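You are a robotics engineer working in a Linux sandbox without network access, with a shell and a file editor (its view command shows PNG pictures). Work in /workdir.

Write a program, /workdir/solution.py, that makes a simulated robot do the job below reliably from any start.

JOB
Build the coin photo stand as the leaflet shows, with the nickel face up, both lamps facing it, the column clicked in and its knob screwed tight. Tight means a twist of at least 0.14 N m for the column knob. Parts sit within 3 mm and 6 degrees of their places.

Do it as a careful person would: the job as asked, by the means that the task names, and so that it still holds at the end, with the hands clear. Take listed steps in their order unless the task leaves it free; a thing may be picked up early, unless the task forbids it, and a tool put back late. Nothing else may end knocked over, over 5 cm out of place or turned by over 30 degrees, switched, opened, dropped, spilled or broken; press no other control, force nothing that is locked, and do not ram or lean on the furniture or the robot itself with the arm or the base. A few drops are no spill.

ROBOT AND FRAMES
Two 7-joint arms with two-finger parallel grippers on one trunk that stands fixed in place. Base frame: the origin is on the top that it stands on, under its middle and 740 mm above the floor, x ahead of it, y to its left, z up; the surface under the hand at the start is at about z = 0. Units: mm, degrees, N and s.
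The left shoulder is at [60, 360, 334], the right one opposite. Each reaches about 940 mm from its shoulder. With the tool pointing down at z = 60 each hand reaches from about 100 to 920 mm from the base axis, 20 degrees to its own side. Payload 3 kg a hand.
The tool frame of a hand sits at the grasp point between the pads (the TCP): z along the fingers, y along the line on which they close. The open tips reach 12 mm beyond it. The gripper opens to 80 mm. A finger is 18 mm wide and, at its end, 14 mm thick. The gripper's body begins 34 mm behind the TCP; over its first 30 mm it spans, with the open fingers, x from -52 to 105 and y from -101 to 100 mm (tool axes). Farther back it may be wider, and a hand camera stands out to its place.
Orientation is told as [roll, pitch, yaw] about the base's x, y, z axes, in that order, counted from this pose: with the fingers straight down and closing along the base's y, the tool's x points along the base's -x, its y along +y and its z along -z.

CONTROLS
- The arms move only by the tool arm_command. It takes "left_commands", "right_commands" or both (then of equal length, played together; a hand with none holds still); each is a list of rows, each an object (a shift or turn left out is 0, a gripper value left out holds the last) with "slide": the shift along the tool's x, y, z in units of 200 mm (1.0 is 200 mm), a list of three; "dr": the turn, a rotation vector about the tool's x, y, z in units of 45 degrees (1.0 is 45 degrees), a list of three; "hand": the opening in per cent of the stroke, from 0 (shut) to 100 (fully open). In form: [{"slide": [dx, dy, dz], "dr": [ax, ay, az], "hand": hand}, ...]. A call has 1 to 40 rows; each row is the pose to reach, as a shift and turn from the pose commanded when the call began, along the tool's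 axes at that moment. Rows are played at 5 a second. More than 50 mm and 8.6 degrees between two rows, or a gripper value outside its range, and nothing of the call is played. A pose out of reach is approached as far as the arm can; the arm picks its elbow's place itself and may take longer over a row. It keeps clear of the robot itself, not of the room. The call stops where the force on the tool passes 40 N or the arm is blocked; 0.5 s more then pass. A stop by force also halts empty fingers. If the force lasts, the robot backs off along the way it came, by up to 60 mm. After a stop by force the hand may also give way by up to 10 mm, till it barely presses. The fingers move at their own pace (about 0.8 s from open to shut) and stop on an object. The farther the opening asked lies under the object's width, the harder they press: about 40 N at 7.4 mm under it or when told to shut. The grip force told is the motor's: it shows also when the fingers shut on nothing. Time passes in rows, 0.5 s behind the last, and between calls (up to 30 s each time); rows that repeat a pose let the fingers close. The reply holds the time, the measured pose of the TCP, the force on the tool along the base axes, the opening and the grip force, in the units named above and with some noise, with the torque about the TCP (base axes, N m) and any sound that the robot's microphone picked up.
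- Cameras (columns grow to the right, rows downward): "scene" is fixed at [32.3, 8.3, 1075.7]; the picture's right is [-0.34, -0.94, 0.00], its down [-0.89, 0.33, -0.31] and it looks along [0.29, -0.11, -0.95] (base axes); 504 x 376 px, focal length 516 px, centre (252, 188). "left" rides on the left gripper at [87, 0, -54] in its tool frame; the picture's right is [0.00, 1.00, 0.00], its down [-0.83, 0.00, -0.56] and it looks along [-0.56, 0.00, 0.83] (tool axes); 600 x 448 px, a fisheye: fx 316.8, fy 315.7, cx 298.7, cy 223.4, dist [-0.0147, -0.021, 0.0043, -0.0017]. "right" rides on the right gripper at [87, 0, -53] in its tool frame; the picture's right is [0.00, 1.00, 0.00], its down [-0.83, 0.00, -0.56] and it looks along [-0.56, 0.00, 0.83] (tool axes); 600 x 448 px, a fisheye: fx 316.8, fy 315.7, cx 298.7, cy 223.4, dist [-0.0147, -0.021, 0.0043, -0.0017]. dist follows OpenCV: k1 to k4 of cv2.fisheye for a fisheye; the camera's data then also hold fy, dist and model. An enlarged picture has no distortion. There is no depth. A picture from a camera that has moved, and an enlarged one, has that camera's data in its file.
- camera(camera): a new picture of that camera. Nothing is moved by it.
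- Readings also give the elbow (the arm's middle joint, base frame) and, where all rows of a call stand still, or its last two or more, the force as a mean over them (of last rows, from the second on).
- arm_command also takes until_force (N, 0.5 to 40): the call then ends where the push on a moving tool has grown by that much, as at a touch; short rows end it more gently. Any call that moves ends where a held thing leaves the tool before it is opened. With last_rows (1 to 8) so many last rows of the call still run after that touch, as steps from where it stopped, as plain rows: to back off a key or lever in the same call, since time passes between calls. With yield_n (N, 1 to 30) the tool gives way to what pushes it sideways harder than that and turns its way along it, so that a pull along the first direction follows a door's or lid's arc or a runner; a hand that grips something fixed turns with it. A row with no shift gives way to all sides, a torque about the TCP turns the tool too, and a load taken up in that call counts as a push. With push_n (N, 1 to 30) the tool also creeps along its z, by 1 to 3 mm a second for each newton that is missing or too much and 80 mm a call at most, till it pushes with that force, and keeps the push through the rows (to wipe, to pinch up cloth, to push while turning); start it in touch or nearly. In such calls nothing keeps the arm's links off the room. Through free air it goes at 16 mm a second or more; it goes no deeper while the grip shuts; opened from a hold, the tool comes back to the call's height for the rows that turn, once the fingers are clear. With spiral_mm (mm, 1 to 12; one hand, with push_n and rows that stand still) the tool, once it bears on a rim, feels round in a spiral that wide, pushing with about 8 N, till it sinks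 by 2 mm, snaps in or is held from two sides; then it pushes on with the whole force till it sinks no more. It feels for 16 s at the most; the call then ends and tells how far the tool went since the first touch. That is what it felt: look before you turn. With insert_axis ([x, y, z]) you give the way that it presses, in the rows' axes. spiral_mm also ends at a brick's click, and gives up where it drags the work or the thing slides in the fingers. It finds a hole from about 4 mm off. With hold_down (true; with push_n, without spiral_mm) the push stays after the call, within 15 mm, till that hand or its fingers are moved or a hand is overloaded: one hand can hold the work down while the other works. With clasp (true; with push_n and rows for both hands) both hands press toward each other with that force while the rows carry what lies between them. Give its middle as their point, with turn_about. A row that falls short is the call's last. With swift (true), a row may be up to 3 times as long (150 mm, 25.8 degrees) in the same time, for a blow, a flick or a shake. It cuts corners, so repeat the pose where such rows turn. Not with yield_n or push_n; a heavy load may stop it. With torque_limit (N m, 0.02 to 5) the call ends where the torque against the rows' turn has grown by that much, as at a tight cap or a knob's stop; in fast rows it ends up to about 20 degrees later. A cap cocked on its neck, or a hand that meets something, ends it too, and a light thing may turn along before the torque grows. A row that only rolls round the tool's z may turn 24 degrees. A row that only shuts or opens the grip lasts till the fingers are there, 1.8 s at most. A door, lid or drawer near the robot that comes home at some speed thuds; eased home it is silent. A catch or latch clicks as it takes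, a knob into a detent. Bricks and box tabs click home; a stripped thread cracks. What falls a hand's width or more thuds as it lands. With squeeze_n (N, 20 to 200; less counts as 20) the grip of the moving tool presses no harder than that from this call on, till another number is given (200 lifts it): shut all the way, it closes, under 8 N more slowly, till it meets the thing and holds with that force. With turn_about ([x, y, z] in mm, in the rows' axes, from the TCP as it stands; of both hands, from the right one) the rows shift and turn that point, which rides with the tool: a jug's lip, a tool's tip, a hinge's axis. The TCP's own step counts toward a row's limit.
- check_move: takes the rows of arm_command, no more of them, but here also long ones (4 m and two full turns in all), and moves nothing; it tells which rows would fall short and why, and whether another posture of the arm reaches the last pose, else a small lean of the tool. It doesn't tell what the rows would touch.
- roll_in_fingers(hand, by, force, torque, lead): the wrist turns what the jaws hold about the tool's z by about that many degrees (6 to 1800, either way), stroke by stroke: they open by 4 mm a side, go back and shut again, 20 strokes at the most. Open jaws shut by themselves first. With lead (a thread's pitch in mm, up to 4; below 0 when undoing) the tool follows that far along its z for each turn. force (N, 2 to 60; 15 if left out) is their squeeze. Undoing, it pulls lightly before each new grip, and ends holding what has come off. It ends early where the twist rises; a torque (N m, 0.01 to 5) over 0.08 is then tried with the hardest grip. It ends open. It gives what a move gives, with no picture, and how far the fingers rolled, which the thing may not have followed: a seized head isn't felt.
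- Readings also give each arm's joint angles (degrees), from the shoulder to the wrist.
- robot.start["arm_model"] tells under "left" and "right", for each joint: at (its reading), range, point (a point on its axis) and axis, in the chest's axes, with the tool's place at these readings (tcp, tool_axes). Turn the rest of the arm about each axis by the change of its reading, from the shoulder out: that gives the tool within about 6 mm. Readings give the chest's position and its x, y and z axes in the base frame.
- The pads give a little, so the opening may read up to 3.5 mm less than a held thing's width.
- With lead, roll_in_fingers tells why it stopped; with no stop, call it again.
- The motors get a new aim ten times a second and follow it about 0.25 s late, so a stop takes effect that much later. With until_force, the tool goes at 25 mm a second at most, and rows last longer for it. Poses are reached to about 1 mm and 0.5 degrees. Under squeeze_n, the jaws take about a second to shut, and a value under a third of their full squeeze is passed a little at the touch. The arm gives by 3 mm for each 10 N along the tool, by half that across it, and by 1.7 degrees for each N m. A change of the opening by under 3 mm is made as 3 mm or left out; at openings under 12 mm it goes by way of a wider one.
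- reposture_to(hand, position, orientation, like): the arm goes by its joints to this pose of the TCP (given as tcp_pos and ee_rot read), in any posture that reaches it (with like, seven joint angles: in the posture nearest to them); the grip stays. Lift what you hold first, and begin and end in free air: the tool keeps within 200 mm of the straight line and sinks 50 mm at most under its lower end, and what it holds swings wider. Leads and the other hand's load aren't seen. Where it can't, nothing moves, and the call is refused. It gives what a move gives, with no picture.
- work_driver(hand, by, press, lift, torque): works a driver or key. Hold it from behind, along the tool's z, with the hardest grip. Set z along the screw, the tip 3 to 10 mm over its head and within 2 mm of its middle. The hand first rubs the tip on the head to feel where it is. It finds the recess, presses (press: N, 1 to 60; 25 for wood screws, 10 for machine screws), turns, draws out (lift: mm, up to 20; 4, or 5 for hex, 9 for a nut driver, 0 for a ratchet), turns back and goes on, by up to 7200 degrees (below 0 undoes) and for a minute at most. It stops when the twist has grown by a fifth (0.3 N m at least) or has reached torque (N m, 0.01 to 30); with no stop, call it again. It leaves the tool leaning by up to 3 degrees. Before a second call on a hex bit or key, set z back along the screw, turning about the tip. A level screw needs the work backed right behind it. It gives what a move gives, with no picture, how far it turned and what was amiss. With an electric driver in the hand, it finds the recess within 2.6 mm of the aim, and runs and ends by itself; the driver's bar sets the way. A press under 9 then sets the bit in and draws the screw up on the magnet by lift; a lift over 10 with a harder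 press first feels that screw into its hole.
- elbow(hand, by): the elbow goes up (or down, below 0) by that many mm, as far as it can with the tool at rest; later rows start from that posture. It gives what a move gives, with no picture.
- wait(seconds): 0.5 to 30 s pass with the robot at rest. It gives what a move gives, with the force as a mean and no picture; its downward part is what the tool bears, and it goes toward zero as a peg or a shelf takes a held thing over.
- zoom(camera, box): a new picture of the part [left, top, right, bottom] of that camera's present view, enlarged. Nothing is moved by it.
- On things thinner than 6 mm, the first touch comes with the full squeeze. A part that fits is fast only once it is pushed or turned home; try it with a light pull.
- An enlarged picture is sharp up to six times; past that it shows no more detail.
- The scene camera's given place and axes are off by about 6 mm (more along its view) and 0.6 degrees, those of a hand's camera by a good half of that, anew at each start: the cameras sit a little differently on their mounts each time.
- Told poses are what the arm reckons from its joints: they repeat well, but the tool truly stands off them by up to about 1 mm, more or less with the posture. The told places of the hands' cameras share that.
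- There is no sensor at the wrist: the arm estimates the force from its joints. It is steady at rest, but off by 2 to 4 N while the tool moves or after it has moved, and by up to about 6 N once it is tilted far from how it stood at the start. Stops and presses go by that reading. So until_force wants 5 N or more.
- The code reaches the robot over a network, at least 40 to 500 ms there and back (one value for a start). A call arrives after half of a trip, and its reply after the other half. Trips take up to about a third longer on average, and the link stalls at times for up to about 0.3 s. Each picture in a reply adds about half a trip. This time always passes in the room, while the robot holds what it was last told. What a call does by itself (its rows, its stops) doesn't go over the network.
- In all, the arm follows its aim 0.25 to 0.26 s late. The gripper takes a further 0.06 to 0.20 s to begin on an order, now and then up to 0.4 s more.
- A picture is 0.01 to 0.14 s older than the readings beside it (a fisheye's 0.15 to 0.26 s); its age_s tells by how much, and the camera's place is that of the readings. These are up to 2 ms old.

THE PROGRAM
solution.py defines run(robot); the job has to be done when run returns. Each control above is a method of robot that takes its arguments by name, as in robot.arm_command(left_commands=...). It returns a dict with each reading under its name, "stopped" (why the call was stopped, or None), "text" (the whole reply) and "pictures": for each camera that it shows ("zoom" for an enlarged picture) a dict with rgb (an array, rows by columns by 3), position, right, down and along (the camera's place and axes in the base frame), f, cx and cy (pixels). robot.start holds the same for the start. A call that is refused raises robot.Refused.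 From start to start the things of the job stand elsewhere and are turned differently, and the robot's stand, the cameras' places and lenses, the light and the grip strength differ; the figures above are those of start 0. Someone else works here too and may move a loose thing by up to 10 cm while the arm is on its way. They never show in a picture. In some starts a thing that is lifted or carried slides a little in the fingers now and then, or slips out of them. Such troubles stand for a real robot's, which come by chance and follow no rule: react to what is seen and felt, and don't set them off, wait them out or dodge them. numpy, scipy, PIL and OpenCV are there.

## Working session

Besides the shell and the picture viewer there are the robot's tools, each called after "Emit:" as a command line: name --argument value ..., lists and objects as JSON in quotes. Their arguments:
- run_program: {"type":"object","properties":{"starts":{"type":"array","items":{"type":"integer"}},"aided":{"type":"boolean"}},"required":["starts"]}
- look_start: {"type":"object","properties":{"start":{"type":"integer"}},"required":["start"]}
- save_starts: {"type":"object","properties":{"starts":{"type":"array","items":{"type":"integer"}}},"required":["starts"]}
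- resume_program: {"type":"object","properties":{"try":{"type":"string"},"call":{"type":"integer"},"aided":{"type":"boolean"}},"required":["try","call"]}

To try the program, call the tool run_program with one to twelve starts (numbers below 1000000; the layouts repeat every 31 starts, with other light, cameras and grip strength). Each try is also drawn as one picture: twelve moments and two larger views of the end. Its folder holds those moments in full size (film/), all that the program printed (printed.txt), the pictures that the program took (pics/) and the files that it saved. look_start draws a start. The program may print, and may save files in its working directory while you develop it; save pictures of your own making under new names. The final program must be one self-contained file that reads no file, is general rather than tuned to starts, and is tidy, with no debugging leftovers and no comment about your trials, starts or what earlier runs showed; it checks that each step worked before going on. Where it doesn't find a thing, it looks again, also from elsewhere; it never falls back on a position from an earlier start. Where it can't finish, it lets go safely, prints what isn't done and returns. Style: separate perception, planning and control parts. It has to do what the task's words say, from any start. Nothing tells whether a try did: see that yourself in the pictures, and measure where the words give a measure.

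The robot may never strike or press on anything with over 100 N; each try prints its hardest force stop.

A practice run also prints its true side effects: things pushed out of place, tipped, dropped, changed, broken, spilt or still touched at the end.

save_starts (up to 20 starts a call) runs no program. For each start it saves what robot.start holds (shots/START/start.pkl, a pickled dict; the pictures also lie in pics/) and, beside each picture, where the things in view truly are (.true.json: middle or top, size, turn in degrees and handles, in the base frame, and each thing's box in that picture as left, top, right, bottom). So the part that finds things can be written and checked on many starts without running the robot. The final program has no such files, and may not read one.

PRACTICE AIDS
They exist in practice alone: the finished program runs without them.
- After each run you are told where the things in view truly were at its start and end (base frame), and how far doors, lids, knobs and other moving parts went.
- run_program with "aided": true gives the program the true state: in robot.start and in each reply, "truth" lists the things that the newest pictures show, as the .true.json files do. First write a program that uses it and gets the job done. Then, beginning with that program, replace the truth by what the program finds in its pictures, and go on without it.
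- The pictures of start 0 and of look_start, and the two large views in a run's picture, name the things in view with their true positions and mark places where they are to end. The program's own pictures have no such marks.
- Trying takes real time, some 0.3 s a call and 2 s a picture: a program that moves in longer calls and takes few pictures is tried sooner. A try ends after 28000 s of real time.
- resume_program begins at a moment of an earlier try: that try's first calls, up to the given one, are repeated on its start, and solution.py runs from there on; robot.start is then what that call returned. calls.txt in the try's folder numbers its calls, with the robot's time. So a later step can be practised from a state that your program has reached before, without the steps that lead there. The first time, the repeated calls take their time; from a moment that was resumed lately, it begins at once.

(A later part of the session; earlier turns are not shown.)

```bash
cd /workdir && cat src/h_control.py src/e_track.py
```

```text
# ======================================================================================
# Control: one arm
# ======================================================================================

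STROKE = 80.0
FAST, SLOW, CREEP, FEEL = 30.0, 5.0, 2.0, 0.5       # mm for each row of a move
GIVE = 0.35                                         # mm by which an arm yields to each newton


class Setback(Exception):
    """A step did not go as planned."""


class NoWay(Setback):
    """An arm can't get to a place."""


class Misplaced(Setback):
    """A thing is not where it was."""

    def __init__(self, thing):
        super().__init__(f"the {thing.kind.name} is not where it was")
        self.thing = thing


class Arm:
    """An arm with its gripper and its camera."""

    def __init__(self, robot, side, world):
        self.robot, self.side, self.world = robot, side, world
        self.mount_error = np.eye(4)
        self.held = self.hold = self.width = None       # the part in the fingers, its pose there, its width
        self.commanded = np.eye(4)
        self.slack = 0.0        # how far a push has left the robot's own aim under the commanded pose
        self.read(robot.start)

    @property
    def load(self):
        """The held part as a body in the tool frame, or None."""
        return self.held and Body(self.held.shape, self.hold)

    def read(self, reply):
        """Takes in a reply's readings and notices a part that has left the fingers."""
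        def value(name):
            return np.array(reply[f"{self.side}_{name}"], float)

        rotation = Rotation.from_euler("xyz", value("ee_rot"), degrees=True).as_matrix()
        self.tool = pose(value("tcp_pos"), rotation) @ DOWN
        self.opening, self.force = float(value("gripper_width")), value("force")
        self.stopped, self.text = reply["stopped"], reply["text"]
        self.world.postures[self.side] = self.posture = value("joint angles")
        sounds = " ".join(line for line in self.text.splitlines() if line.startswith("heard"))
        if "snap" in sounds or "pop" in sounds:
            self.world.clicked = sounds.rfind("snap") > sounds.rfind("pop")
        if apart(self.commanded, self.tool) > 2:
            self.commanded = self.tool
        if self.held:
            part, self.held.pose = self.held, self.tool @ self.hold
            if self.opening < self.width - 6:
                self.held = None
                raise Misplaced(part)

    def command(self, rows, **options):
        self.read(self.robot.arm_command(**{f"{self.side}_commands": rows}, **options))

    def rest(self, seconds):
        self.read(self.robot.wait(seconds=seconds))

    def rows_for(self, tools):
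        steps = [pose_to_twist(inverse(raised(self.commanded, -self.slack)) @ tool) for tool in tools]
        return [{"slide": list(step[:3] / 200), "dr": list(step[3:] / 45)} for step in steps]

    def follow(self, tools, **options):
        """Moves the tool through poses that lie close together; returns whether nothing stopped it."""
        rows = self.rows_for(tools)
        self.commanded, self.slack = tools[-1], 0
        self.command(rows, **options)
        return not self.stopped

    def move(self, goal, pace=FAST, **options):
        """Moves the tool along a straight line; returns whether nothing stopped it."""
        start = self.commanded
        twist = pose_to_twist(inverse(start) @ goal)
        count = int(max(length(twist[:3]) / pace, length(twist[3:]) / min(pace, 6))) + 1
        line = [start @ twist_to_pose(twist * (index + 1) / count) for index in range(count)]
        if all(self.follow(line[first:first + 40], **options) for first in range(0, count, 40)):
            return True
        done = (inverse(start) @ self.tool)[:3, 3] @ twist[:3] / (twist[:3] @ twist[:3] + 1e-9)
        self.commanded = start @ twist_to_pose(twist * np.clip(done, 0, 1))
        self.rest(0.5)
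        return False

    def go(self, goal, pace=FAST):
        """A straight move that is to meet nothing."""
        for _ in range(3):
            if not self.move(goal, pace):
                raise Setback("the hand met something")
            if apart(self.tool, goal) < 3:
                return
        raise NoWay("the arm falls short")

    def feel(self, goal):
        """A straight move with next to no force; returns False if it is stopped twice at one place."""
        stop = None
        while not self.move(goal, FEEL, until_force=5):
            if stop is not None and apart(self.tool, stop) < 0.7:
                return False
            stop = self.tool
        return True

    def travel(self, tool, like):
        """Goes round the obstacles to a tool pose, in the posture that is nearest to a given one."""
        goal, refused = posture_near(self.side, tool, like), []
        obstacles = self.world.obstacles(self.side, self.held, parked=False)
        for _ in range(0 if goal is None else 8):
            route = Router(self.side, self.posture, goal, self.opening, self.load, obstacles, refused).plan()
            if route is None:
                break
            try:
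                for posture in waypoints(self.side, route):
                    self.take_posture(posture)
                return
            except self.robot.Refused:
                if not self.steer(posture, obstacles):
                    refused.append(posture)
                elif apart(self.tool, tool) < 4:
                    return
        raise NoWay("the arm finds no way there")

    def steer(self, posture, obstacles):
        """Leads only the tool along the way to a posture; returns whether it got there."""
        tools = tool_path(self.side, self.posture, posture)
        verdict = self.robot.check_move(**{f"{self.side}_commands": self.rows_for(tools[::-2][::-1])})
        if "fall short" in verdict["text"]:
            return False
        room = min(15, arm_room(self.side, self.posture, obstacles)[0] - 5)
        for some in (tools[first:first + 4] for first in range(0, len(tools), 4)):
            if not self.follow(some):
                raise Setback("the arm met something")
            if apart(self.tool, some[-1]) > 4 or arm_room(self.side, self.posture, obstacles)[0] < room:
                return False
        return True

    def take_posture(self, posture):
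        tool = forward(self.side, posture)[0][0]
        angles = Rotation.from_matrix((tool @ DOWN)[:3, :3]).as_euler("xyz", degrees=True)
        reply = self.robot.reposture_to(hand=self.side, position=list(tool[:3, 3]), orientation=list(angles),
                                        like=list(posture))
        self.commanded, self.slack = tool, 0
        self.read(reply)
        if self.stopped:
            self.rest(1)
            raise Setback("the arm met something")

    def park(self):
        if np.abs(self.posture - PARKED).max() > 8:
            self.travel(forward(self.side, PARKED)[0][0], PARKED)

    def rise(self, height):
        """Lifts the hand to a height, if it is lower and can get there."""
        if self.tool[2, 3] < height - 5:
            with suppress(NoWay):
                self.travel(raised(self.tool, height - self.tool[2, 3]), self.posture)

    def open(self, opening):
        self.held = None
        self.command([{"hand": 100 * min(opening / STROKE, 1)}])

    def take(self, part, width, place):
        """Shuts the fingers on a part, which that brings to a given pose."""
        self.command([{"hand": 0}] * 4, squeeze_n=part.kind.squeeze)
        if not -4.5 < self.opening - width < 2.5:
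            raise Setback(f"the fingers did not close on the {part.kind.name}")
        self.held, self.hold, self.width, part.pose = part, inverse(self.tool) @ place, self.opening, place

    def press(self, force, rows, **options):
        """Pushes straight down."""
        self.command([{}] * min(rows, 40), push_n=force, insert_axis=list(-self.tool[2, :3]), **options)
        self.commanded, self.slack = self.tool, GIVE * max(0, self.force[2])

    def screw(self, angle, torque, lead):
        """Turns what lies between the fingers by about an angle, for a while or till it is tight."""
        self.held, self.slack = None, 0
        self.read(self.robot.roll_in_fingers(hand=self.side, by=angle, force=20, torque=torque, lead=lead))
        self.commanded = self.tool

    def look(self, *details):
        """A wide view, and an enlarged one of each detail, which is a point and a radius."""
        self.rest(0.5)
        hand = [Body(fingers(self.opening), self.tool), Body(PALM, self.tool)]
        wide = View(self.robot.camera(camera=self.side)["pictures"][self.side], self.mount_error, hand)
        views = [wide]
        for point, radius in details:
            middle = wide.project(point)
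            half = max(30, radius * wide.focal[0] / length(point - wide.pose[:3, 3]))
            corners = np.clip([middle - half, middle + half], 0, wide.size)
            if np.all(corners[1] - corners[0] > 30):
                reply = self.robot.zoom(camera=self.side, box=[int(value) for value in corners.flat])
                views.append(View(reply["pictures"]["zoom"], self.mount_error, hand))
        return views


# ======================================================================================
# Perception: measuring things from near
# ======================================================================================


def same_poses(thing):
    """The poses that all describe a thing as it lies."""
    ends = [thing.pose]
    if thing.kind.reversible:
        ends.append(thing.pose @ about(thing.shape.centre, turn(Y, 180)))
    return [end @ twin for end in ends for twin in thing.kind.twins]


def settled(thing):
    """The nearest pose in which a thing rests flat on the table or on a board."""
    kind = thing.kind
    place, rest = min(itertools.product(same_poses(thing), kind.rests + kind.rare_rests),
                      key=lambda pair: angle_between(pair[0][2, :3], pair[1][2, :3]))
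    rotation = align(place[:3, :3] @ rest[2, :3], Z) @ pose(rotation=place[:3, :3])
    flat = min((resting(kind, rotation, thing.centre, floor) for floor in (0, BOARD_TOP)),
               key=lambda flat: abs(transform(flat, kind.shape.centre)[2] - thing.centre[2]))
    return flat @ inverse(place) @ thing.pose


def is_flat(thing, lean=9):
    flat = thing.at(settled(thing))
    return angle_between(flat.pose[2, :3], thing.pose[2, :3]) < lean and abs(flat.centre[2] - thing.centre[2]) < 5


def unroll(thing):
    """Turns a round thing about its axis till its x lies level."""
    if thing.kind.round and abs(thing.pose[2, 2]) < 0.999:
        thing.pose = thing.pose @ turn(Z, np.degrees(np.arctan2(-thing.pose[2, 0], thing.pose[2, 1] + 1e-9)))


def sunk(thing, blockers):
    """How deep a thing's model reaches into the table or into the body of another thing."""
    corners = transform(thing.pose, thing.shape.vertices)
    gaps = [body.shape.solids[0].distance(transform(inverse(body.pose), corners)) for body in blockers]
    return -np.min([corners[:, 2], *gaps])


def unlikely(thing, blockers):
    """How much it counts against a pose that the thing sinks into others or leans on nothing."""
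    skin = transform(thing.pose, thing.shape.skin[0])
    afloat = 0 if is_flat(thing) else min([12] + [body.distance(skin).min() for body in blockers])
    return 0.04 * max(1, sunk(thing, blockers)) + 0.015 * max(0, afloat - 3)


def leaning_fits(thing, views, blockers):
    """Fits of a thing that start from leaning it in all directions, each with its support."""
    flat = thing.at(settled(thing))
    for lean, heading in itertools.product((13, 27), range(0, 360, 60)):
        trial = thing.at(about(flat.centre, turn(turn(Z, heading)[:3, 0], lean)) @ flat.pose)
        trial.pose = pose(thing.centre - trial.centre) @ trial.pose
        yield fit_pose(trial, views, (4, 2.5, 1.5, 1, 0.6), trial.pose, (6, 6, 6, 8, 8, 8), blockers) - 0.03, trial


def measure(thing, views, blockers):
    """Refines a loose thing's pose; returns the share of its edges that the views support."""
    free = thing.at(thing.pose)
    tried = [(fit_pose(free, views, (1.8, 1, 0.6), thing.pose, (3, 3, 2, 4, 4, 8), blockers), free)]
    for flat in map(settled, filter(is_flat, (thing, free))):
        level = thing.at(flat)
        support = fit_pose(level, views, (3, 1.8, 1, 0.6), flat, (20, 20, 0.2, 0.05, 0.05, 20), blockers)
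        tried.append((support + 0.05, level))
    if ranked(tried)[0][0] < 0.65:
        tried += leaning_fits(thing, views[:4], blockers)
    support, best = max(tried, key=lambda entry: entry[0] - unlikely(entry[1], blockers))
    thing.pose = best.pose
    return support


def panel_evidence(lamp, views, blockers):
    """Above zero if a lamp's bright panel is where its model has it, below if it is on the other side."""
    face = np.array([(x, 8.6, z) for x in spread(-12, 12, 6) for z in spread(30, 64, 6)])
    evidence = 0.0
    for side, place in ((1, lamp.pose), (-1, lamp.pose @ turn(Z, 180))):
        points = transform(place, face)
        for view in views:
            seen = view.visible(points, blockers)
            facing = unit(view.pose[:3, 3] - points.mean(0)) @ place[:3, 1]
            if view.distortion is not None and facing > 0.15 and seen.any():
                colours = view.sample(view.colours, view.project(points[seen])).mean(0)
                evidence += side * facing * seen.mean() * (1 - 2 * colours[[BLACK, FELT, PLUM]].sum())
    return evidence


def circle_shown(view, face, radius):
    """Above zero if a view shows a circle of this radius in the middle of a face, else below."""
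    points, tangents = Prism(radius, None, 0, 0).outline(1)
    offsets = np.array([[(x, y, 0)] for x in spread(-4, 4, 0.5) for y in spread(-4, 4, 0.5)])
    ways = view.project(transform(face, points + 0.1 * tangents)) - view.project(transform(face, points))
    pixels = view.project(transform(face, points + offsets))
    return view.sample(view.edge_map(8), pixels, headings_of(ways)).mean(1).max() - 0.58


def coin_shown(view, face, radius):
    """Above zero if the disc in the middle of a face shines like the coin, below if it is its black backing."""
    circles = (transform(face, Prism(radius + more, None, 0, 0).outline(1)[0]) for more in (-4, 2))
    disc, rim = (np.median(view.sample(view.rgb, view.project(circle)).mean(1)) + 1e-3 for circle in circles)
    return np.log(disc / rim / 0.28)


def mark_evidence(part, views, blockers):
    """Above zero if a round part's marked face is where its model has it, below if it is the other one."""
    (radius, marked), shown = part.kind.mark, coin_shown if part.kind is CAPSULE else circle_shown
    evidence = 0.0
    for view in views:
        to_eye = view.pose[:3, 3] - part.centre
        facing, pixels_per_mm = unit(to_eye) @ part.pose[:3, 2], view.focal[0] / length(to_eye)
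        face = part.pose @ shift(z=part.shape.high[2] * (facing > 0))
        mark = transform(face, Prism(radius, None, 0, 0).outline(1)[0])
        if pixels_per_mm > 4 and abs(facing) > 0.45 and view.visible(mark, blockers).mean() > 0.9:
            evidence += marked * facing * shown(view, face, radius)
    return evidence


def orient(part, views, blockers):
    """Turns a part's model round if its faces show that it lies the other way."""
    if part.kind is LAMP and panel_evidence(part, views, blockers) < 0:
        part.pose = part.pose @ turn(Z, 180)
    if part.kind.mark and mark_evidence(part, views, blockers) < 0:
        note("turned over", part.kind.name)
        part.pose = part.pose @ about(part.shape.centre, ON_HEAD)


def measure_held(part, tool, views, blockers):
    """Refines the pose of a part in the fingers, where it may have slid; returns its support."""
    slides = [pose(way * turn(Y, heading)[:3, 2]) for way in (4, 9, 15) for heading in range(-80, 81, 40)]
    swings = [shift(z=2) @ turn(Y, angle) for angle in (0, 8, -8, 18, -18)]
    tried = []
    for slip, sway in ((np.eye(4), 1.2), *((slide, 1.2) for slide in slides), *((swing, 3) for swing in swings)):
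        trial = part.at(tool @ slip @ inverse(tool) @ part.pose)
        spreads = (2, 1, 2, 0.7, sway, 0.7)
        support = fit_pose(trial, views, (2, 1.2, 0.7, 0.45), trial.pose, spreads, blockers, tool[:3, :3])
        edges = sum(len(view.edge_points(trial, blockers)[0]) for view in views)
        tried.append((np.sqrt(edges) * (support - 0.35 - 0.04 * bool(tried)), support, trial.pose))
    _, support, part.pose = ranked(tried)[0]
    return support


def measure_base(base, views, blockers):
    """Refines the pose of the base, which stands flat on the table; returns its support."""
    level = pose(base.pose[:3, 3] * (1, 1, 0), (align(base.pose[:3, 2], Z) @ base.pose)[:3, :3])
    tried = []
    for widths in ((3, 1.8, 1, 0.5), (12, 8, 5, 3, 1.8, 1, 0.5)):
        trial = base.at(base.pose)
        support = fit_pose(trial, views, widths, level, (widths[0], widths[0], 0.3, 0.08, 0.08, 3), blockers)
        tried.append((support - 0.08 * bool(tried), trial.pose))
    support, base.pose = ranked(tried)[0]
    return support


def find_at_seat(kind, goal, views, blockers):
    """The part that the views show in a seat or on the way down to it, or None."""
    tried = []
    for height in np.linspace(0, kind.entry, 3 + kind.entry // 20):
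        trial = Thing(kind, shift(z=height) @ goal)
        support = fit_pose(trial, views, (3, 1.8, 1, 0.5), trial.pose, (0.4, 0.4, 4, 1, 1, 2), blockers)
        tried.append((support - 0.04 * bool(tried), trial))
    support, part = ranked(tried)[0]
    note("seated", support, pose_to_twist(inverse(goal) @ part.pose))
    orient(part, views, blockers)
    return part if support > 0.5 and part.pose[2, 3] > goal[2, 3] - 4 else None


def is_home(part, goal):
    """Whether a part is at its goal, all the way down and turned the right way."""
    off = pose_to_twist(inverse(goal) @ part.pose)
    return length(off[:2]) < 3 and off[2] < 3 and length(off[3:]) < 6


def support_in_place(thing, views, blockers):
    """The share of a thing's edges that the views support at the place where it is taken to be."""
    return fit_pose(thing.at(thing.pose), views, (3, 1.8, 1), thing.pose, (2, 2, 1, 1, 1, 2), blockers)


def has_left(thing, views, blockers):
    """Whether the views that show a thing's place well agree that it isn't there."""
    views = [view for view in views if length(view.pose[:3, 3] - thing.centre) < 420
             and len(view.edge_points(thing, blockers)[0]) > 0.6 * len(thing.edges(view.pose[:3, 3])[0])]
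    return bool(views) and all(support_in_place(thing, [view], blockers) < 0.3 for view in views)
```

```bash
cd /workdir && cat src/d_detect.py src/c_view.py; cat dev/t28.py; cat build.sh; cat dev/tail.py
```

```text
# ======================================================================================
# Perception: finding things
# ======================================================================================

FOUND = 0.42
WORK_AREA = (np.arange(100.0, 700.0, 4), np.arange(-680.0, 640.0, 4))


def resting(kind, rotation, place, floor):
    """The pose of a thing that rests on a floor, with its centre over a place."""
    centre = transform(rotation, kind.shape.centre)
    lowest = transform(rotation, kind.shape.vertices)[:, 2].min()
    return shift(place[0] - centre[0], place[1] - centre[1], floor - lowest) @ rotation


def thin_out(count, limit):
    return np.linspace(0, count - 1, min(count, limit)).astype(int)


def headings_of(directions):
    return np.rint(np.arctan2(directions[..., 1], directions[..., 0]) * HEADINGS / np.pi).astype(int) % HEADINGS


def colour_seeds(kind, views, known, limit):
    """Places where the views agree on a patch of a thing's colours that no known thing explains."""
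    colours = list({solid.colours[0] for solid in kind.shape.solids if solid.colours} - {WOOD})
    heights = ([z for z in (8.0, 20, 34, 48, 72) if z < 2 * kind.shape.radius] if kind.seats
               else [transform(kind.rests[0], kind.shape.centre)[2]])
    grid = np.stack(np.meshgrid(*WORK_AREA, heights, indexing="ij"), -1)
    explained = [ROBOT_FEET, *(thing for thing in known if thing.kind.seats or thing.kind is LEAFLET)]
    total = 0
    for view in views:
        clear = view.clear[..., 0] * ~ndimage.binary_dilation(view.covered(explained)[..., 0], iterations=3)
        patches = as_bytes(np.sqrt(np.minimum(view.colours[..., colours].sum(2) / 255, 1)))
        layers = np.dstack([patches, view.edge_map(4).max(2) if kind.seats else clear, clear])
        total = total + view.sample(layers & clear[..., None], view.project(grid))
    patches, edges = (total[..., layer] / (total[..., 2] + 0.5) for layer in (0, 1))
    patches = patches ** 3 * edges
    for thing in known:
        near = patches > 0.02
        patches[near] *= thing.distance(grid[near]) > (5 if thing.kind is BASE else -1)
    blur = np.sort(kind.shape.high - kind.shape.low)[1] / 9
    best = ndimage.gaussian_filter(patches, (blur, blur, 0)).max(2)
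    peaks = (best == ndimage.maximum_filter(best, int(2 * blur) + 1)) & (best > 0.05 * best.max())
    return grid[:, :, 0][peaks][np.argsort(-best[peaks])[:limit]]


def match(thing, view, offsets, tolerance, blockers, limit):
    """How well a thing, moved by each offset, meets a view's edges and colours; and its share in view."""
    eye, centre = view.pose[:3, 3], thing.centre
    shifts = (view.project(centre + offsets) - view.project(centre))[:, None]
    points, tangents = thing.edges(eye)
    some = thin_out(len(points), limit)
    points, tangents = transform(thing.pose, points[some]), tangents[some] @ thing.pose[:3, :3].T
    seen = view.visible(points, blockers)
    if seen.sum() < 8:
        return np.zeros(len(offsets)), 0.0
    points, tangents = points[seen], tangents[seen]
    pixels = view.project(points)
    headings = headings_of(view.project(points + tangents) - pixels)
    reach = 2 ** round(np.log2(max(2, tolerance * view.focal[0] / length(centre - eye))))
    score = view.sample(view.edge_map(reach), pixels + shifts, headings).mean(1)
    if thing.kind.paint is not None:
        skin, paint = thing.kind.paint
        some = thin_out(len(skin), 2 * limit)
        skin, paint = transform(thing.pose, skin[some]), paint[some]
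        shown = view.visible(skin, (thing, *blockers))
        inside = view.sample(view.colours, view.project(skin[shown]) + shifts)
        inside = (inside * paint[shown]).sum((1, 2)) / (shown.sum() + 1e-6)
        across = 1.6 * tolerance * unit(cross(points - eye, tangents))
        halo = np.concatenate([points + across, points - across])
        halo = halo[~thing.hides(2 * halo - eye, eye, 0)]
        outside = view.sample(view.colours, view.project(halo) + shifts, thing.shape.solids[0].colours[0])
        score = score * (0.15 + inside) * (1 - outside.sum(1) / (len(halo) + 1))
    return score, seen.mean()


def rate(thing, views, blockers, offsets=np.zeros((1, 3)), tolerance=2.5, limit=200):
    scores, shares = zip(*(match(thing, view, offsets, tolerance, blockers, limit) for view in views))
    return np.square(shares) @ np.array(scores) / (np.square(shares).sum() + 0.1)


def best_views(kind, place, views, count):
    """The wide views that show the most of a thing's surroundings, from nearest."""
    around = place * (1, 1, 0) + 0.6 * kind.shape.radius * np.array([X, -X, Y, -Y, Z, 0 * Z])
    worth = {view: view.visible(around).mean() ** 2 / length(view.pose[:3, 3] - place)
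             for view in views if view.distortion is not None}
    return [view for view in sorted(worth, key=worth.get, reverse=True)[:count] if worth[view]]


def slide(things, views, tolerance, steps):
    """Each thing with its score, shifted over the table to where it fits best."""
    offsets = tolerance * np.array([(x, y, 0) for x in range(-steps, steps + 1)
                                    for y in range(-steps, steps + 1)])
    scores = [rate(thing, views, (), offsets, tolerance, 50) for thing in things]
    return [(score.max(), thing.at(pose(offsets[score.argmax()]) @ thing.pose))
            for score, thing in zip(scores, things)]


def trials(kind, rest, seed, tolerance, floor):
    """A thing at a seed in all the headings that can be told apart."""
    upright = abs(rest[2, 2]) > 0.999
    reach = length(((kind.shape.vertices - kind.shape.centre) @ rest[:3, :3].T)[:, :2]).max()
    span = 360 / kind.symmetry if upright else 180 if kind.reversible and kind.symmetry > 1 else 360
    headings = [0] if upright and kind.round else spread(0, span, 150 * tolerance / reach)
    return [Thing(kind, resting(kind, turn(Z, heading) @ rest, seed, floor)) for heading in headings]


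def ranked(scored):
    return sorted(scored, key=lambda entry: -entry[0])


def search(kind, views, known, seeds, rests, count=1):
    """The things of a kind near these seeds that fit the views best, each with its score."""
    tolerance = np.clip(kind.shape.radius / 14, 3, 12)
    if kind is BASE:
        known = [other for other in known if other.seat is None]
    blockers = [other for other in known if other.shape.high[2] > 30]
    guesses, fitted, chosen = [], [], []
    for seed in seeds:
        near = best_views(kind, seed, views, 3)
        on_base = any(other.kind is BASE and other.distance(seed * (1, 1, 0) + 12 * Z) < 0 for other in known)
        floor = 0 if not kind.seats else BASE.shape.solids[0].z1 if on_base else BOARD_TOP / 2
        for rest in rests if near else ():
            guesses += ranked(slide(trials(kind, rest, seed, tolerance, floor), near, tolerance, 8))[:3]
    for _, thing in ranked(guesses)[:8 * count]:
        near = best_views(kind, thing.centre, views, 5)
        if not near:
            continue
        if tolerance > 5:
            turned = [thing.at(about(thing.centre, turn(Z, by)) @ thing.pose) for by in range(-8, 9, 2)]
            thing = ranked(slide(turned, near, 4, round(tolerance / 2)))[0][1]
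        lean, rise = (8, 4) if kind.seats else (0.1, 0.3)
        fit_pose(thing, near, (3, 1.8, 1), thing.pose, (20, 20, rise, lean, lean, 20), blockers)
        thing.views = near
        if not overlaps(thing, known):
            fitted.append((rate(thing, near, blockers)[0], thing))
    for score, thing in ranked(fitted):
        if len(chosen) < count and not overlaps(thing, [other for _, other in chosen]):
            chosen.append((score, thing))
    return chosen


def find(kind, views, known, count=1, hints=()):
    """The things of a kind that the views show, each with its score; fewer if some don't show."""
    if kind is COLUMN:
        seeds = [(thing.pose @ COLUMN_HOLDER)[:3, 3] for thing in known if thing.kind is CAMERA_BOARD]
        seeds += [hint + 45 * (x * X + y * Y) for hint in hints for x in range(-2, 3) for y in range(-2, 3)]
    elif kind is LEAFLET:       # its colour also fills the space behind it
        seeds = [seed - nearer * X for seed in colour_seeds(kind, views, known, 3) for nearer in (130, 50, 210)]
    else:
        seeds = [*hints, *colour_seeds(kind, views, known, 14)]
    usual, likely = 8 if kind.round else 2 + count, kind.rests + kind.rare_rests * bool(hints)
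    found = []
    for some, rests in ((seeds[:usual], likely), (seeds[usual:], kind.rests), (seeds, kind.rare_rests)):
        if len(found) < count:
            others = [*known, *(thing for _, thing in found)]
            found += [(score, thing) for score, thing in search(kind, views, others, some, rests, count)
                      if score > FOUND]
    return ranked(found)[:count]


def overlaps(thing, others):
    """Whether a good part of a thing lies inside others, or the other way round."""
    def buried(one, other):
        return np.mean(other.distance(transform(one.pose, one.shape.skin[0])) < 0) > 0.25
    return any(buried(thing, other) and other.kind.seats or other.distance(thing.centre) < -1.5
               or other.kind.seats and buried(other, thing) for other in others)


def find_wall(views):
    """Where the wall on the right meets the table."""
    line = np.stack(np.meshgrid(np.arange(180.0, 740, 8), np.arange(NEAREST_WALL + 20, -900, -3), [0]), -1)[:, :, 0]
    shown = count = 0
    for view in views:
        pixels = view.project(line)
        seen = view.sample(view.clear, pixels, 0)
        shown += (seen * view.sample(view.edge_map(4), pixels, headings_of(view.project(line + X) - pixels))).sum(1)
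        count += seen.sum(1)
    score = shown / (count + 10)
    return line[score.argmax(), 0, 1] + 10 if score.max() > 0.55 else NEAREST_WALL


# ======================================================================================
# Perception: pictures and edges
# ======================================================================================

# For each colour, against the table's wood: mean and spread of log(R/G), log(B/G), log brightness.
PALETTE = np.array([
    [(0.00, 0.01, -0.10), (0.06, 0.09, 0.40)], [(-0.42, 0.20, -0.70), (0.06, 0.06, 0.35)],
    [(-0.14, 0.20, -1.10), (0.09, 0.13, 0.38)], [(-0.20, 0.36, -0.05), (0.04, 0.05, 0.22)],
    [(-0.17, 0.25, 0.35), (0.06, 0.07, 0.25)], [(0.58, 0.18, -0.35), (0.20, 0.12, 0.45)],
    [(0.24, 0.35, -0.80), (0.12, 0.07, 0.30)], [(-0.45, 0.62, -0.50), (0.16, 0.15, 0.45)]], np.float32)
HEADINGS = 8


def as_bytes(shares):
    return np.rint(255 * shares).astype(np.uint8)


class View:
    """A picture from a hand camera, with the means to project into it and measure its edges."""

    def __init__(self, picture, mount_error, hand_bodies=()):
        self.rgb, self.mount_error = picture["rgb"], mount_error
        axes = np.array([picture["right"], picture["down"], picture["along"]]).T
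        self.told = pose(picture["position"], Rotation.from_matrix(axes).as_matrix())
        self.focal = np.array([picture["f"], picture.get("fy", picture["f"])])
        self.middle = np.array([picture["cx"], picture["cy"]]) - 0.5
        self.distortion = picture.get("dist")
        self.size = np.array(self.rgb.shape[1::-1])
        self.pyramid = [cv2.GaussianBlur(np.log(self.rgb.astype(np.float32) + 14), (0, 0), 0.6)]
        for _ in range(4):
            self.pyramid.append(cv2.pyrDown(self.pyramid[-1]))
        self.edge_maps = {}
        rows, columns = np.indices(self.rgb.shape[:2])
        self.clear = as_bytes(~self.covered(hand_bodies))
        self.clear[:3] = self.clear[-3:] = self.clear[:, :3] = self.clear[:, -3:] = 0
        if self.distortion is not None:
            self.clear[np.hypot(columns - self.middle[0], rows - self.middle[1]) > 0.97 * self.focal[0]] = 0

    @property
    def pose(self):
        return self.told @ self.mount_error

    def covered(self, bodies):
        """The pixels that show any of these bodies."""
        mask = np.zeros((*self.rgb.shape[:2], 1), np.uint8)
        for body in bodies:
            for solid in body.shape.solids:
                pixels = self.project(transform(body.pose, solid.rims()))
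                cv2.fillConvexPoly(mask, cv2.convexHull(np.clip(pixels, -9e3, 9e3).astype(np.int32)), 1)
        return mask > 0

    @cached_property
    def colours(self):
        """For each pixel, how likely each colour is."""
        logs = np.log(cv2.GaussianBlur(self.rgb.astype(np.float32), (0, 0), 0.7) + 8)
        red, green, blue = np.moveaxis(logs, 2, 0)
        features = np.stack([red - green, blue - green, logs.mean(2)], 2)
        wooden = (abs(red - green - 0.3) < 0.19) & (abs(green - blue - 0.55) < 0.25) & (green > 4)
        features -= np.median(features[wooden], 0) if wooden.any() else 0
        misses = np.dstack([length((features - mean) / deviation) for mean, deviation in PALETTE])
        odds = (1 + misses ** 2 / 8) ** -6 / np.sqrt(PALETTE[:, 1].prod(1))
        return as_bytes(odds / odds.sum(2, keepdims=True))

    def edge_map(self, reach):
        """For each pixel and heading, how well an edge shows within `reach` pixels."""
        if reach not in self.edge_maps:
            image = cv2.GaussianBlur(self.pyramid[0], (0, 0), 0.3 + reach / 5)
            dx, dy = (cv2.Sobel(image, -1, *order, scale=(1 + reach / 4) / 8) for order in ((1, 0), (0, 1)))
            angles = np.arange(HEADINGS, dtype=np.float32) * np.pi / HEADINGS
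            slopes = np.stack([((np.cos(a) * dy - np.sin(a) * dx) ** 2).sum(2) for a in angles], 2)
            strongest = slopes.max(2, keepdims=True)
            shown = (slopes / (strongest + 1e-9)) ** 3 * strongest / (strongest + 0.07 ** 2)
            shown = cv2.dilate(shown, cv2.getStructuringElement(cv2.MORPH_ELLIPSE, (reach | 1,) * 2))
            self.edge_maps[reach] = as_bytes(cv2.GaussianBlur(shown, (0, 0), reach / 3))
        return self.edge_maps[reach]

    def sample(self, layers, pixels, layer=slice(None)):
        """The values, from 0 to 1, that layers of bytes hold at some pixels."""
        columns, rows = (np.minimum(np.maximum(pixels[..., axis] + 0.5, 0), self.size[axis] - 1).astype(int)
                         for axis in (0, 1))
        return layers[rows, columns, layer] / np.float32(255)

    def project(self, points):
        camera = self.pose
        local = (points - camera[:3, 3]) @ camera[:3, :3]
        radius = np.hypot(local[..., 0], local[..., 1]) + 1e-9
        angle = np.arctan2(radius, local[..., 2])
        if self.distortion is None:
            stretch = np.tan(np.minimum(angle, 1.5))
        else:
            square, (k1, k2, k3, k4) = np.minimum(angle, 1.2) ** 2, self.distortion
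            stretch = angle * (1 + square * (k1 + square * (k2 + square * (k3 + square * k4))))
        return self.middle + self.focal * local[..., :2] * (stretch / radius)[..., None]

    def visible(self, points, blockers=()):
        """Which points are in the picture and hidden neither by the hand nor by the blockers."""
        seen, eye = self.sample(self.clear, self.project(points), 0) > 0, self.pose[:3, 3]
        ways = unit(points - eye)
        for body in blockers:
            to_body = body.centre - eye
            near = seen & ((ways @ to_body) ** 2 > to_body @ to_body - body.shape.radius ** 2)
            if near.any():
                seen[near] = ~body.hides(points[near], eye)
        return seen

    def edge_points(self, body, blockers=()):
        """A body's visible edge points and their directions, in the body's own frame."""
        points, tangents = body.edges(self.pose[:3, 3])
        seen = self.visible(transform(body.pose, points), blockers)
        return points[seen], tangents[seen]

    def find_edges(self, points, tangents, width):
        """Looks across each expected edge for a real one within about `width` mm.

        Returns the direction of the search, the distance found along it, how well an edge
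        shows there (0 to 1) and the size of a pixel in mm.
        """
        across = unit(cross(points - self.pose[:3, 3], tangents))
        pixels = self.project(points)
        along = unit(self.project(points + 0.1 * tangents) - pixels)
        normal = along[:, ::-1] * (1, -1)
        scale = np.sum((self.project(points + 0.1 * across) - pixels) * normal, axis=1) / 0.1
        normal, scale = normal * np.sign(scale)[:, None], np.abs(scale) + 1e-6
        width_px = max(width * np.median(scale), 0.8)
        step = max(0.8, width_px / 4)
        level = min(int(np.log2(step / 0.8)), len(self.pyramid) - 1)
        steps = np.arange(-int(2.5 * width_px / step) - 2, int(2.5 * width_px / step) + 3) * step
        profile = 0
        for slide in np.arange(-2, 3) * 1.3 * step:
            grid = (pixels + slide * along)[:, None] + steps[:, None] * normal[:, None]
            profile = profile + cv2.remap(self.pyramid[level], (grid / 2 ** level).astype(np.float32),
                                          None, cv2.INTER_LINEAR, borderMode=cv2.BORDER_REPLICATE)
        slope = length(profile[:, 2:] - profile[:, :-2]) / 5
        before, peak, after = slope[:, :-2], slope[:, 1:-1], slope[:, 2:]
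        is_peak = (peak > before) & (peak >= after)
        bend = np.where(is_peak, before - 2 * peak + after, -1)
        where = steps[2:-2] + is_peak * step * (before - after) / (2 * bend)
        weights = is_peak * peak ** 2 / (peak ** 2 + 0.12 ** 2) * np.exp(-(where / width_px) ** 2 / 2)
        offsets = (weights ** 2 * where).sum(1) / ((weights ** 2).sum(1) + 1e-9) / scale
        return across, offsets, weights.max(1), 1 / scale


def edge_equations(view, body, edges, width, frame):
    """The normal equations for the twist, in `frame`, that brings a body onto a view's edges."""
    points, tangents = transform(body.pose, edges[0]), edges[1] @ body.pose[:3, :3].T
    if len(points) == 0:
        return np.zeros((0, 6)), np.zeros(0), np.zeros(0), np.zeros(0)
    across, offsets, strength, pixel = view.find_edges(points, tangents, width)
    across = across @ frame[:3, :3]
    lever = np.radians(cross(transform(inverse(frame), points), across))
    weights = strength / (0.3 ** 2 + (0.6 * pixel) ** 2 + (0.5 * width) ** 2) / 4
    return np.hstack([across, lever]), offsets, weights, strength


def fit_pose(body, views, widths, prior, spreads, blockers=(), axes=np.eye(3)):
    """Moves a body till its edges meet those in the views; returns the share that they support.

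    `prior` is the expected pose and `spreads` how far it may be off, along and about `axes`.
    """
    stiffness = np.diag(1 / np.square(spreads))
    if body.kind.round:
        stiffness[3:, 3:] += 100 * np.outer(prior[:3, 2] @ axes, prior[:3, 2] @ axes)
    strengths = [np.zeros(0)]
    for width in widths:
        edges = [view.edge_points(body, blockers) for view in views]
        for _ in range(3):
            frame = pose(body.centre, axes)
            back = pose_to_twist(inverse(frame) @ prior @ inverse(body.pose) @ frame)
            matrix, vector, strengths = stiffness.copy(), stiffness @ back, [np.zeros(0)]
            for view, seen in zip(views, edges):
                rows, offsets, weights, strength = edge_equations(view, body, seen, width, frame)
                matrix += rows.T @ (rows * weights[:, None])
                vector += rows.T @ (offsets * weights)
                strengths.append(strength)
            twist = np.linalg.solve(matrix, vector)
            body.pose = frame @ twist_to_pose(twist) @ inverse(frame) @ body.pose
            if np.abs(twist).max() < 0.04 * width:
                break
    strengths = np.concatenate(strengths)
    return strengths.sum() / (len(strengths) + 10)


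def calibrate(base, views, widths, blockers=()):
    """Finds how the cameras sit on their mounts, and the base's pose, from views of the base."""
    errors = list({id(view.mount_error): view.mount_error for view in views}.values())
    spreads = np.concatenate([(50, 50, 0.3, 0.05, 0.05, 20), *[(3, 3, 6, 0.4, 0.4, 0.4)] * len(errors)])
    stiffness = 1 / np.square(spreads)
    for width in np.repeat(widths, 2):
        frame = pose(base.centre)
        level = pose(base.pose[:3, 3] * (1, 1, 0), (align(base.pose[:3, 2], Z) @ base.pose)[:3, :3])
        back = [pose_to_twist(inverse(frame) @ level @ inverse(base.pose) @ frame)]
        back += [-pose_to_twist(error) for error in errors]
        matrix, vector = np.diag(stiffness), stiffness * np.concatenate(back)
        for view in views:
            edges = view.edge_points(base, blockers)
            rows, offsets, weights, _ = edge_equations(view, base, edges, width, frame)
            own = -edge_equations(view, base, edges, width, view.pose)[0]
            rows = np.hstack([rows, *(own * (error is view.mount_error) for error in errors)])
            matrix += rows.T @ (rows * weights[:, None])
            vector += rows.T @ (offsets * weights)
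        first, *others = np.linalg.solve(matrix, vector).reshape(-1, 6)
        base.pose = frame @ twist_to_pose(first) @ inverse(frame) @ base.pose
        for error, twist in zip(errors, others):
            error[:] = error @ twist_to_pose(twist)
from vw import *
r=sys.argv[1]; P={e[0]:e for e in load(r)}
for n in map(int,sys.argv[2:]):
    v,th=view_of(P[n])
    for t in th:
        if t.kind is LAMP: print(n,t.centre.round(),t.pose[:3,1].round(1),'facing %.2f'%(unit(v.pose[:3,3]-t.centre)@t.pose[:3,1]),round(panel_evidence(t,[v],[o.bulk for o in th if o is not t]),2))
#!/bin/sh
cd /workdir; cat src/*.py > dev/sol.py; cat dev/sol.py dev/tail.py > solution.py


# ---------------- development hooks ----------------
import time as _time, pickle as _pickle, traceback as _tb, os as _os, re as _re
np.set_printoptions(suppress=True, precision=2, linewidth=220)
_log = open("log.txt", "w")
def note(*words):
    print("   #", *[round(float(w), 2) if isinstance(w, (float, np.floating)) else w for w in words], file=_log, flush=True)
class _Spy:
    def __init__(s, robot): s.r = robot; s.start = robot.start; s.Refused = robot.Refused; s.n = 0; s.pics = []; s.last = robot.start
    def __getattr__(s, name):
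        def call(**k):
            s.n += 1
            try: r = getattr(s.r, name)(**k)
            except s.r.Refused as e:
                print(s.n, name, "REFUSED", e, {a: np.round(b).tolist() for a, b in k.items() if a in ("position", "orientation", "like", "box")}, file=_log, flush=True); raise
            if name in ("camera", "zoom"):
                p = list(r["pictures"].values())[0]; h = k["camera"]
                q = {**p, "rgb": cv2.imencode(".png", p["rgb"])[1]}
                s.pics.append((s.n, h, name, q, {x: s.last[h + "_" + x] for x in ("tcp_pos", "ee_rot", "gripper_width")},
                               [(t.kind.name, t.pose.copy(), t.seat is not None) for t in _B[0].world.things], _B[0].arms[h].mount_error.copy(), r.get("truth")))
                if name == "camera": print(s.n, "camera", file=_log)
                return r
            if name == "check_move":
                print(s.n, "   # check", r["text"][:300], file=_log); return r
            s.last = r
            h = k.get("hand") or ("left" if "left_commands" in k else "right" if "right_commands" in k else None)
            if h:
                o = {a: (len(b) if a.endswith("commands") else np.round(b, 2).tolist()) for a, b in k.items() if a not in ("hand", "position", "orientation", "like", "insert_axis")}
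                o = " ".join("%s=%s" % (a[-8:], b) for a, b in o.items())
                extra = " ".join(l for l in r["text"].split("\n") if not _re.match(r"(left.joints|right.joints|left_|right_|time|chest|head pan|It is shown|truth|stopped in row.*changed by as much)", l))[:600]
                dq = "dq%.0f" % np.abs(np.array(k["like"]) - r[h + "_joint angles"]).max() if "like" in k else ""
                print(s.n, "t%.0f" % r["time"], name[:4], h[0], o, np.array(r[h + "_tcp_pos"]), np.round(r[h + "_ee_rot"]), *(["q", str(np.round(r[h + "_joint angles"]).astype(int).tolist()).replace(" ", "")] if "like" in k or "steer" in [f.name for f in _tb.extract_stack()] else []), "w", r[h + "_gripper_width"], "g", r[h + "_grip_force"], "F", np.array(r[h + "_force"]), "M", np.array(r[h + "_torque"]), dq, "STOP" if r["stopped"] else "", extra, file=_log, flush=True)
            return r
        return call
_B = []
_init = Scout.__init__
def _spy_init(self, robot): _B.append(self); _init(self, robot)
Scout.__init__ = _spy_init
_run = run
def run(robot):
    spy = _Spy(robot); t = _time.time()
    try: _run(spy)
    except Exception: _tb.print_exc(file=_log); print("CRASH", _tb.format_exc()[-120:])
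    note("real time", _time.time() - t, "cpu", _time.process_time())
    _pickle.dump(spy.pics, open("pics.pkl", "wb"))
    _pickle.dump(([(t.kind.name, t.pose, t.seat) for t in _B[0].world.things], _B[0].world.wall, _B[0].world.postures), open("world.pkl", "wb"))
```

```bash
cd /workdir && cat src/b_shapes.py; cat dev/vw.py; ls; ls tries 2>/dev/null | tail -30; df -h . | tail -1
```

```text
# ======================================================================================
# The things of the job
# ======================================================================================

WOOD, FELT, BLACK, GREY, WHITE, RED, PLUM, BLUE = range(8)
DOWN = turn(Y, 180)


class Grip(NamedTuple):
    """A way to hold a part: from above, at a point of it, closing across a width."""
    point: tuple
    width: float
    heading: float = 0.0
    tilts: tuple = (0, 15, -15, 30, -30)
    cost: float = 0.0


@dataclass(eq=False)
class Kind:
    """A kind of thing: its shape, how it can rest and, for a part, how it is fitted."""
    name: str
    shape: Shape
    symmetry: int = 1           # in how many headings it is the same
    rests: tuple = (np.eye(4),)
    rare_rests: tuple = ()      # those that it takes only after a fall
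    reversible: bool = False    # whether it is the same upside down
    grips: tuple = ()
    mark: tuple = ()            # the radius of a circle that one face shows, and which: 1 upper, -1 lower
    seats: tuple = ()           # its places in the frame of the stand's base
    entry: int = 0              # the way from the first touch down to the seat
    thread: float = 0.0         # the part of that way which it has to be screwed
    drop: float = 0.0           # how far over a seat that bears no push it is let go
    push: float = 20.0          # the most force that it is pushed home with
    squeeze: float = 40.0
    bulk: Shape | None = None   # what to keep clear of, where that is more than the shape

    @property
    def round(self):
        return self.symmetry > 4

    @cached_property
    def paint(self):
        """Points on the faces that don't mirror, with how well each colour suits them."""
        suits = np.zeros((len(self.shape.solids), BLUE + 1))
        for row, solid in zip(suits, self.shape.solids):
            row[list(solid.colours)] = 0.6
            row[list(solid.colours[:1])] = 1
        points, owners = self.shape.skin
        painted = suits[owners].any(1)
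        for index, solid in enumerate(self.shape.solids):
            painted &= (owners >= index) | (solid.distance(points) > 0.5)
        return (points[painted], suits[owners[painted]]) if painted.any() else None

    @cached_property
    def twins(self):
        """The turns about its axis after which it is the same."""
        return [turn(Z, 360 * step / self.symmetry) for step in range(self.symmetry)]


class Thing(Body):
    """A thing of the job at its place."""

    def __init__(self, kind, place):
        super().__init__(kind.shape, place)
        self.kind, self.seat = kind, None
        self.views = []         # those that show it at this place

    @property
    def bulk(self):
        return Body(self.kind.bulk or self.shape, self.pose)

    def at(self, place):
        return Thing(self.kind, place)


ROUND = 24
UPRIGHT, ON_SIDE, ON_HEAD = np.eye(4), turn(X, 90), turn(X, 180)
STEEP = (0, *(side * tilt for tilt in (15, 30, 45, 60, 75, 90) for side in (1, -1)))

BASE = Kind("base", Shape(
    [Prism(100, 85, 0, 24, bevel=0.8, colours=(GREY, BLACK)),
     Prism(22, 22, 24, 40, 0, 55, 0.8, (GREY, BLACK))],
    [Prism(10.3, 10.3, 6, 40, 0, 55, 1.2), Prism(24.5, None, 18, 24, 0, -22, 1.0),
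     Prism(4.3, 10.3, 10, 24, 66, -22, 1.0), Prism(4.3, 10.3, 10, 24, -66, -22, 1.0)], step=4))

STAGE = Kind(
    "coin stage",
    Shape([Prism(24, None, 0, 20, bevel=1.0, colours=(BLACK, GREY)),
           Prism(15.4, None, 16, 16.1, colours=(PLUM,))],
          [Prism(15.5, None, 16, 20, bevel=1.2)]),
    ROUND, (UPRIGHT,), (ON_SIDE, ON_HEAD), grips=(Grip((0, 0, 20), 48, tilts=STEEP),),
    mark=(15.5, 1), seats=(shift(0, -22, 18),), entry=6)

CAPSULE = Kind(
    "nickel capsule",
    Shape([Prism(15, None, 0, 10, bevel=0.3, colours=(WHITE, WOOD))],
          [Prism(10.5, None, 9.6, 10)], step=2),
    ROUND, (UPRIGHT,), (ON_SIDE, ON_HEAD), grips=(Grip((0, 0, 16.6), 30, tilts=STEEP),),
    mark=(10.5, 1), seats=(shift(0, -22, 34),), entry=4, squeeze=25)

TUBE = Kind(
    "diffuser tube",
    Shape([Prism(28, None, 0, 40, colours=(WHITE, WOOD, GREY))], [Prism(24.8, None, 0, 40, bevel=1)]),
    ROUND, (UPRIGHT,), (ON_SIDE,), True, (Grip((0, 0, 30), 56, tilts=STEEP),),
    seats=(shift(0, -22, 24),), entry=14, squeeze=20)

LAMP = Kind(
    "lamp",
    Shape([Prism(18, 8, 14, 72, bevel=1.0, colours=(BLACK,)), Prism(10, 4, 0, 14),
           Prism(15, 0.2, 22, 68, 0, 8.2, colours=(WHITE, WOOD))]),
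    1, (UPRIGHT, ON_SIDE, turn(X, -90), turn(Y, 90), turn(Y, -90)), (ON_HEAD,),
    grips=tuple(Grip((0, 0, 57), width, heading, STEEP)
                for width, heading in ((16, 0), (16, 180), (36, 90), (36, 270))),
    seats=(shift(66, -22, 10) @ turn(Z, 90), shift(-66, -22, 10) @ turn(Z, -90)), entry=14, push=30,
    squeeze=60)

COLUMN = Kind(
    "column", Shape([Prism(10, 10, 0, 130, bevel=0.6), Prism(2.9, None, 130, 143)]),
    4, (UPRIGHT,), (ON_SIDE,), grips=(Grip((0, 0, 116), 20, tilts=STEEP),),
    seats=(shift(0, 55, 6),), entry=34, push=30, squeeze=70)

SPACER = Kind(
    "spacer",
    Shape([Prism(16, 16, 0, 75, colours=(BLUE, BLACK))], [Prism(10.5, 10.5, 0, 75, bevel=1.2)]),
    4, (UPRIGHT, ON_SIDE), (), True, (Grip((0, 0, 77), 32), Grip((0, 0, 61), 32, tilts=STEEP)),
    seats=(shift(0, 55, 40),), entry=96)

ARM = Kind(
    "camera arm",
    Shape([Prism(22, 60, 0, 20, colours=(RED, PLUM))],
          [Prism(10.5, 10.5, 0, 20, 0, 40, 1.0), Prism(16.8, None, 0, 20, 0, -37, 1.0)]),
    1, (UPRIGHT,), (turn(Y, 90),), True,
    tuple(Grip((0, y, 15), 44, heading, cost=cost)
          for y, cost in ((22, 0), (38, 1), (4, 1)) for heading in (90, 270)),
    seats=(shift(0, 15, 115),), entry=21)

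KNOB = Kind(
    "knob",
    Shape([Prism(16.9, None, 0, 15.5, colours=(BLACK,)), Prism(16, None, 15.5, 18, colours=(BLACK,))],
          step=2),
    ROUND, (UPRIGHT,), (ON_SIDE, ON_HEAD), grips=(Grip((0, 0, 15), 34, tilts=STEEP),),
    mark=(3.3, -1), seats=(shift(0, 55, 135),), entry=14, thread=7)

CAMERA = Kind(
    "macro camera",
    Shape([Prism(16, None, 0, 45, bevel=0.6, colours=(BLACK,)),
           Prism(20, None, 45, 53, colours=(BLACK,)), Prism(20.1, None, 53, 67),
           Prism(20, None, 67, 78, colours=(BLACK,)), Prism(17, None, 78, 81, colours=(BLACK, GREY))]),
    ROUND, (UPRIGHT, turn(X, 85)), (ON_HEAD,), grips=(Grip((0, 0, 64), 40, tilts=STEEP),),
    seats=(shift(0, -22, 89),), entry=46, drop=0.8)

STEPS = (STAGE, CAPSULE, TUBE, LAMP, LAMP, COLUMN, SPACER, ARM, KNOB, CAMERA)
FASTENED = (COLUMN, KNOB)       # these have to be clicked in or screwed down

BOARD_TOP = 8.0
COLUMN_HOLDER = shift(-65, 70, BOARD_TOP)


def board(name, a, b, holders, holes=()):
    """A parts board: felt with a wooden rim, and holders on it."""
    return Kind(name, Shape([Prism(a - 4, b - 4, 0, BOARD_TOP, colours=(FELT,)), *holders], holes, 5),
                bulk=Shape([Prism(a, b, 0, BOARD_TOP), *holders]))


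STAGE_BOARD = board("stage parts board", 105, 110,
                    [Prism(16.5, 10.5, BOARD_TOP, 22.5, -50, y, colours=(WOOD,)) for y in (5, 70)])
CAMERA_BOARD = board("camera parts board", 110, 120, [Prism(17, 17, BOARD_TOP, 28, -65, 70, colours=(WOOD,))],
                     [Prism(10.8, 10.8, BOARD_TOP, 28, -65, 70)])
LEAFLET = Kind("leaflet", Shape([Prism(210, 0.5, 0, 297, colours=(WHITE, GREY))], step=8),
               rests=(turn(X, -27),), bulk=Shape([Prism(214, 88, 0, 301, 0, 84)]))
SURROUNDINGS = Kind("surroundings", Shape([Prism(100, None, 0, 20)], step=20))
NEAREST_WALL = -585.0

ROBOT_FEET = Body(Shape([Prism(50, 45, 0, 1100), *(prism for y in (360, -360) for prism in (
    Prism(80, 98, 0, 150, -20, y), Prism(96, None, 0, 150, 60, y), Prism(80, None, 0, 400, 60, y)))]), np.eye(4))
PAD = np.array([(x, 0, z) for x in spread(-9, 9, 1) for z in spread(-8, 12, 1)])
PALM = Shape([Prism(20, 12.6, -60, -34, 0, y) for y in spread(-101, 101, 25)])
WRIST = Shape([Prism(30, 101, -100, -60), Prism(18, 18, -84, -43, 94), Prism(30, 18, -130, -64, 56),
               Prism(14, 20, -88, -45, -38), Prism(46, None, -160, -100), Prism(30, 92, -145, -100)])


def fingers(opening):
    return Shape([prism for side in (1, -1) for prism in (
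        Prism(9, 7, -8, 12, 0, side * (opening / 2 + 7)),
        Prism(11, 14.5, -34, -8, 0, side * (opening / 2 + 14.5)))])
from common import *
K={k.name:k for k in NAMES.values()}
def rundir(r): return glob.glob(f'/workdir/runs/{r}*')[0] if '_' not in r else f'/workdir/runs/{r}'
def load(r): return pickle.load(open(rundir(r)+'/pics.pkl','rb'))
def toolof(d): return pose(d['tcp_pos'],Rotation.from_euler('xyz',d['ee_rot'],degrees=True).as_matrix())@DOWN
def view_of(e):
    n,h,name,q,d,things,E,truth=e; T=toolof(d)
    v=View({**q,'rgb':cv2.imdecode(q['rgb'],-1)},E,[Body(fingers(d['gripper_width']),T),Body(PALM,T)]); v.tool=T; v.n=n; v.hand=h
    return v,[Thing(K[k],p) for k,p,s in things]
if __name__=='__main__':
    P={e[0]:e for e in load(sys.argv[1])}; ims=[]; raw='raw' in sys.argv
    for n in [int(a) for a in sys.argv[2:] if a.isdigit()]:
        v,th=view_of(P[n]); im=v.rgb.copy() if raw else draw(v,th,th)
        if im.shape[0]!=600: im=np.pad(im,((0,600-im.shape[0]),(0,0),(0,0)))
        cv2.putText(im,str(n),(5,20),0,.7,(255,255,0),2); ims.append(im)
    sheet(ims,min(3,len(ims)),(600,600) if len(ims)<4 else (500,500),'m.png')
def world_at_end(r):
    th,wall,post=pickle.load(open(rundir(r)+'/world.pkl','rb')); w=World(); w.unexplored=[]; w.wall=wall; w.postures=post
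    for k,p,s in th:
        t=Thing(K[k],p); t.seat=None if s is None else min(t.kind.seats,key=lambda x:np.abs(x-s).sum()); w.things.append(t)
    return w
build.sh
dev
pics
runs
shots
solution.py
src
start0
/dev/vda        252G  4.5G   77G   6% /
```

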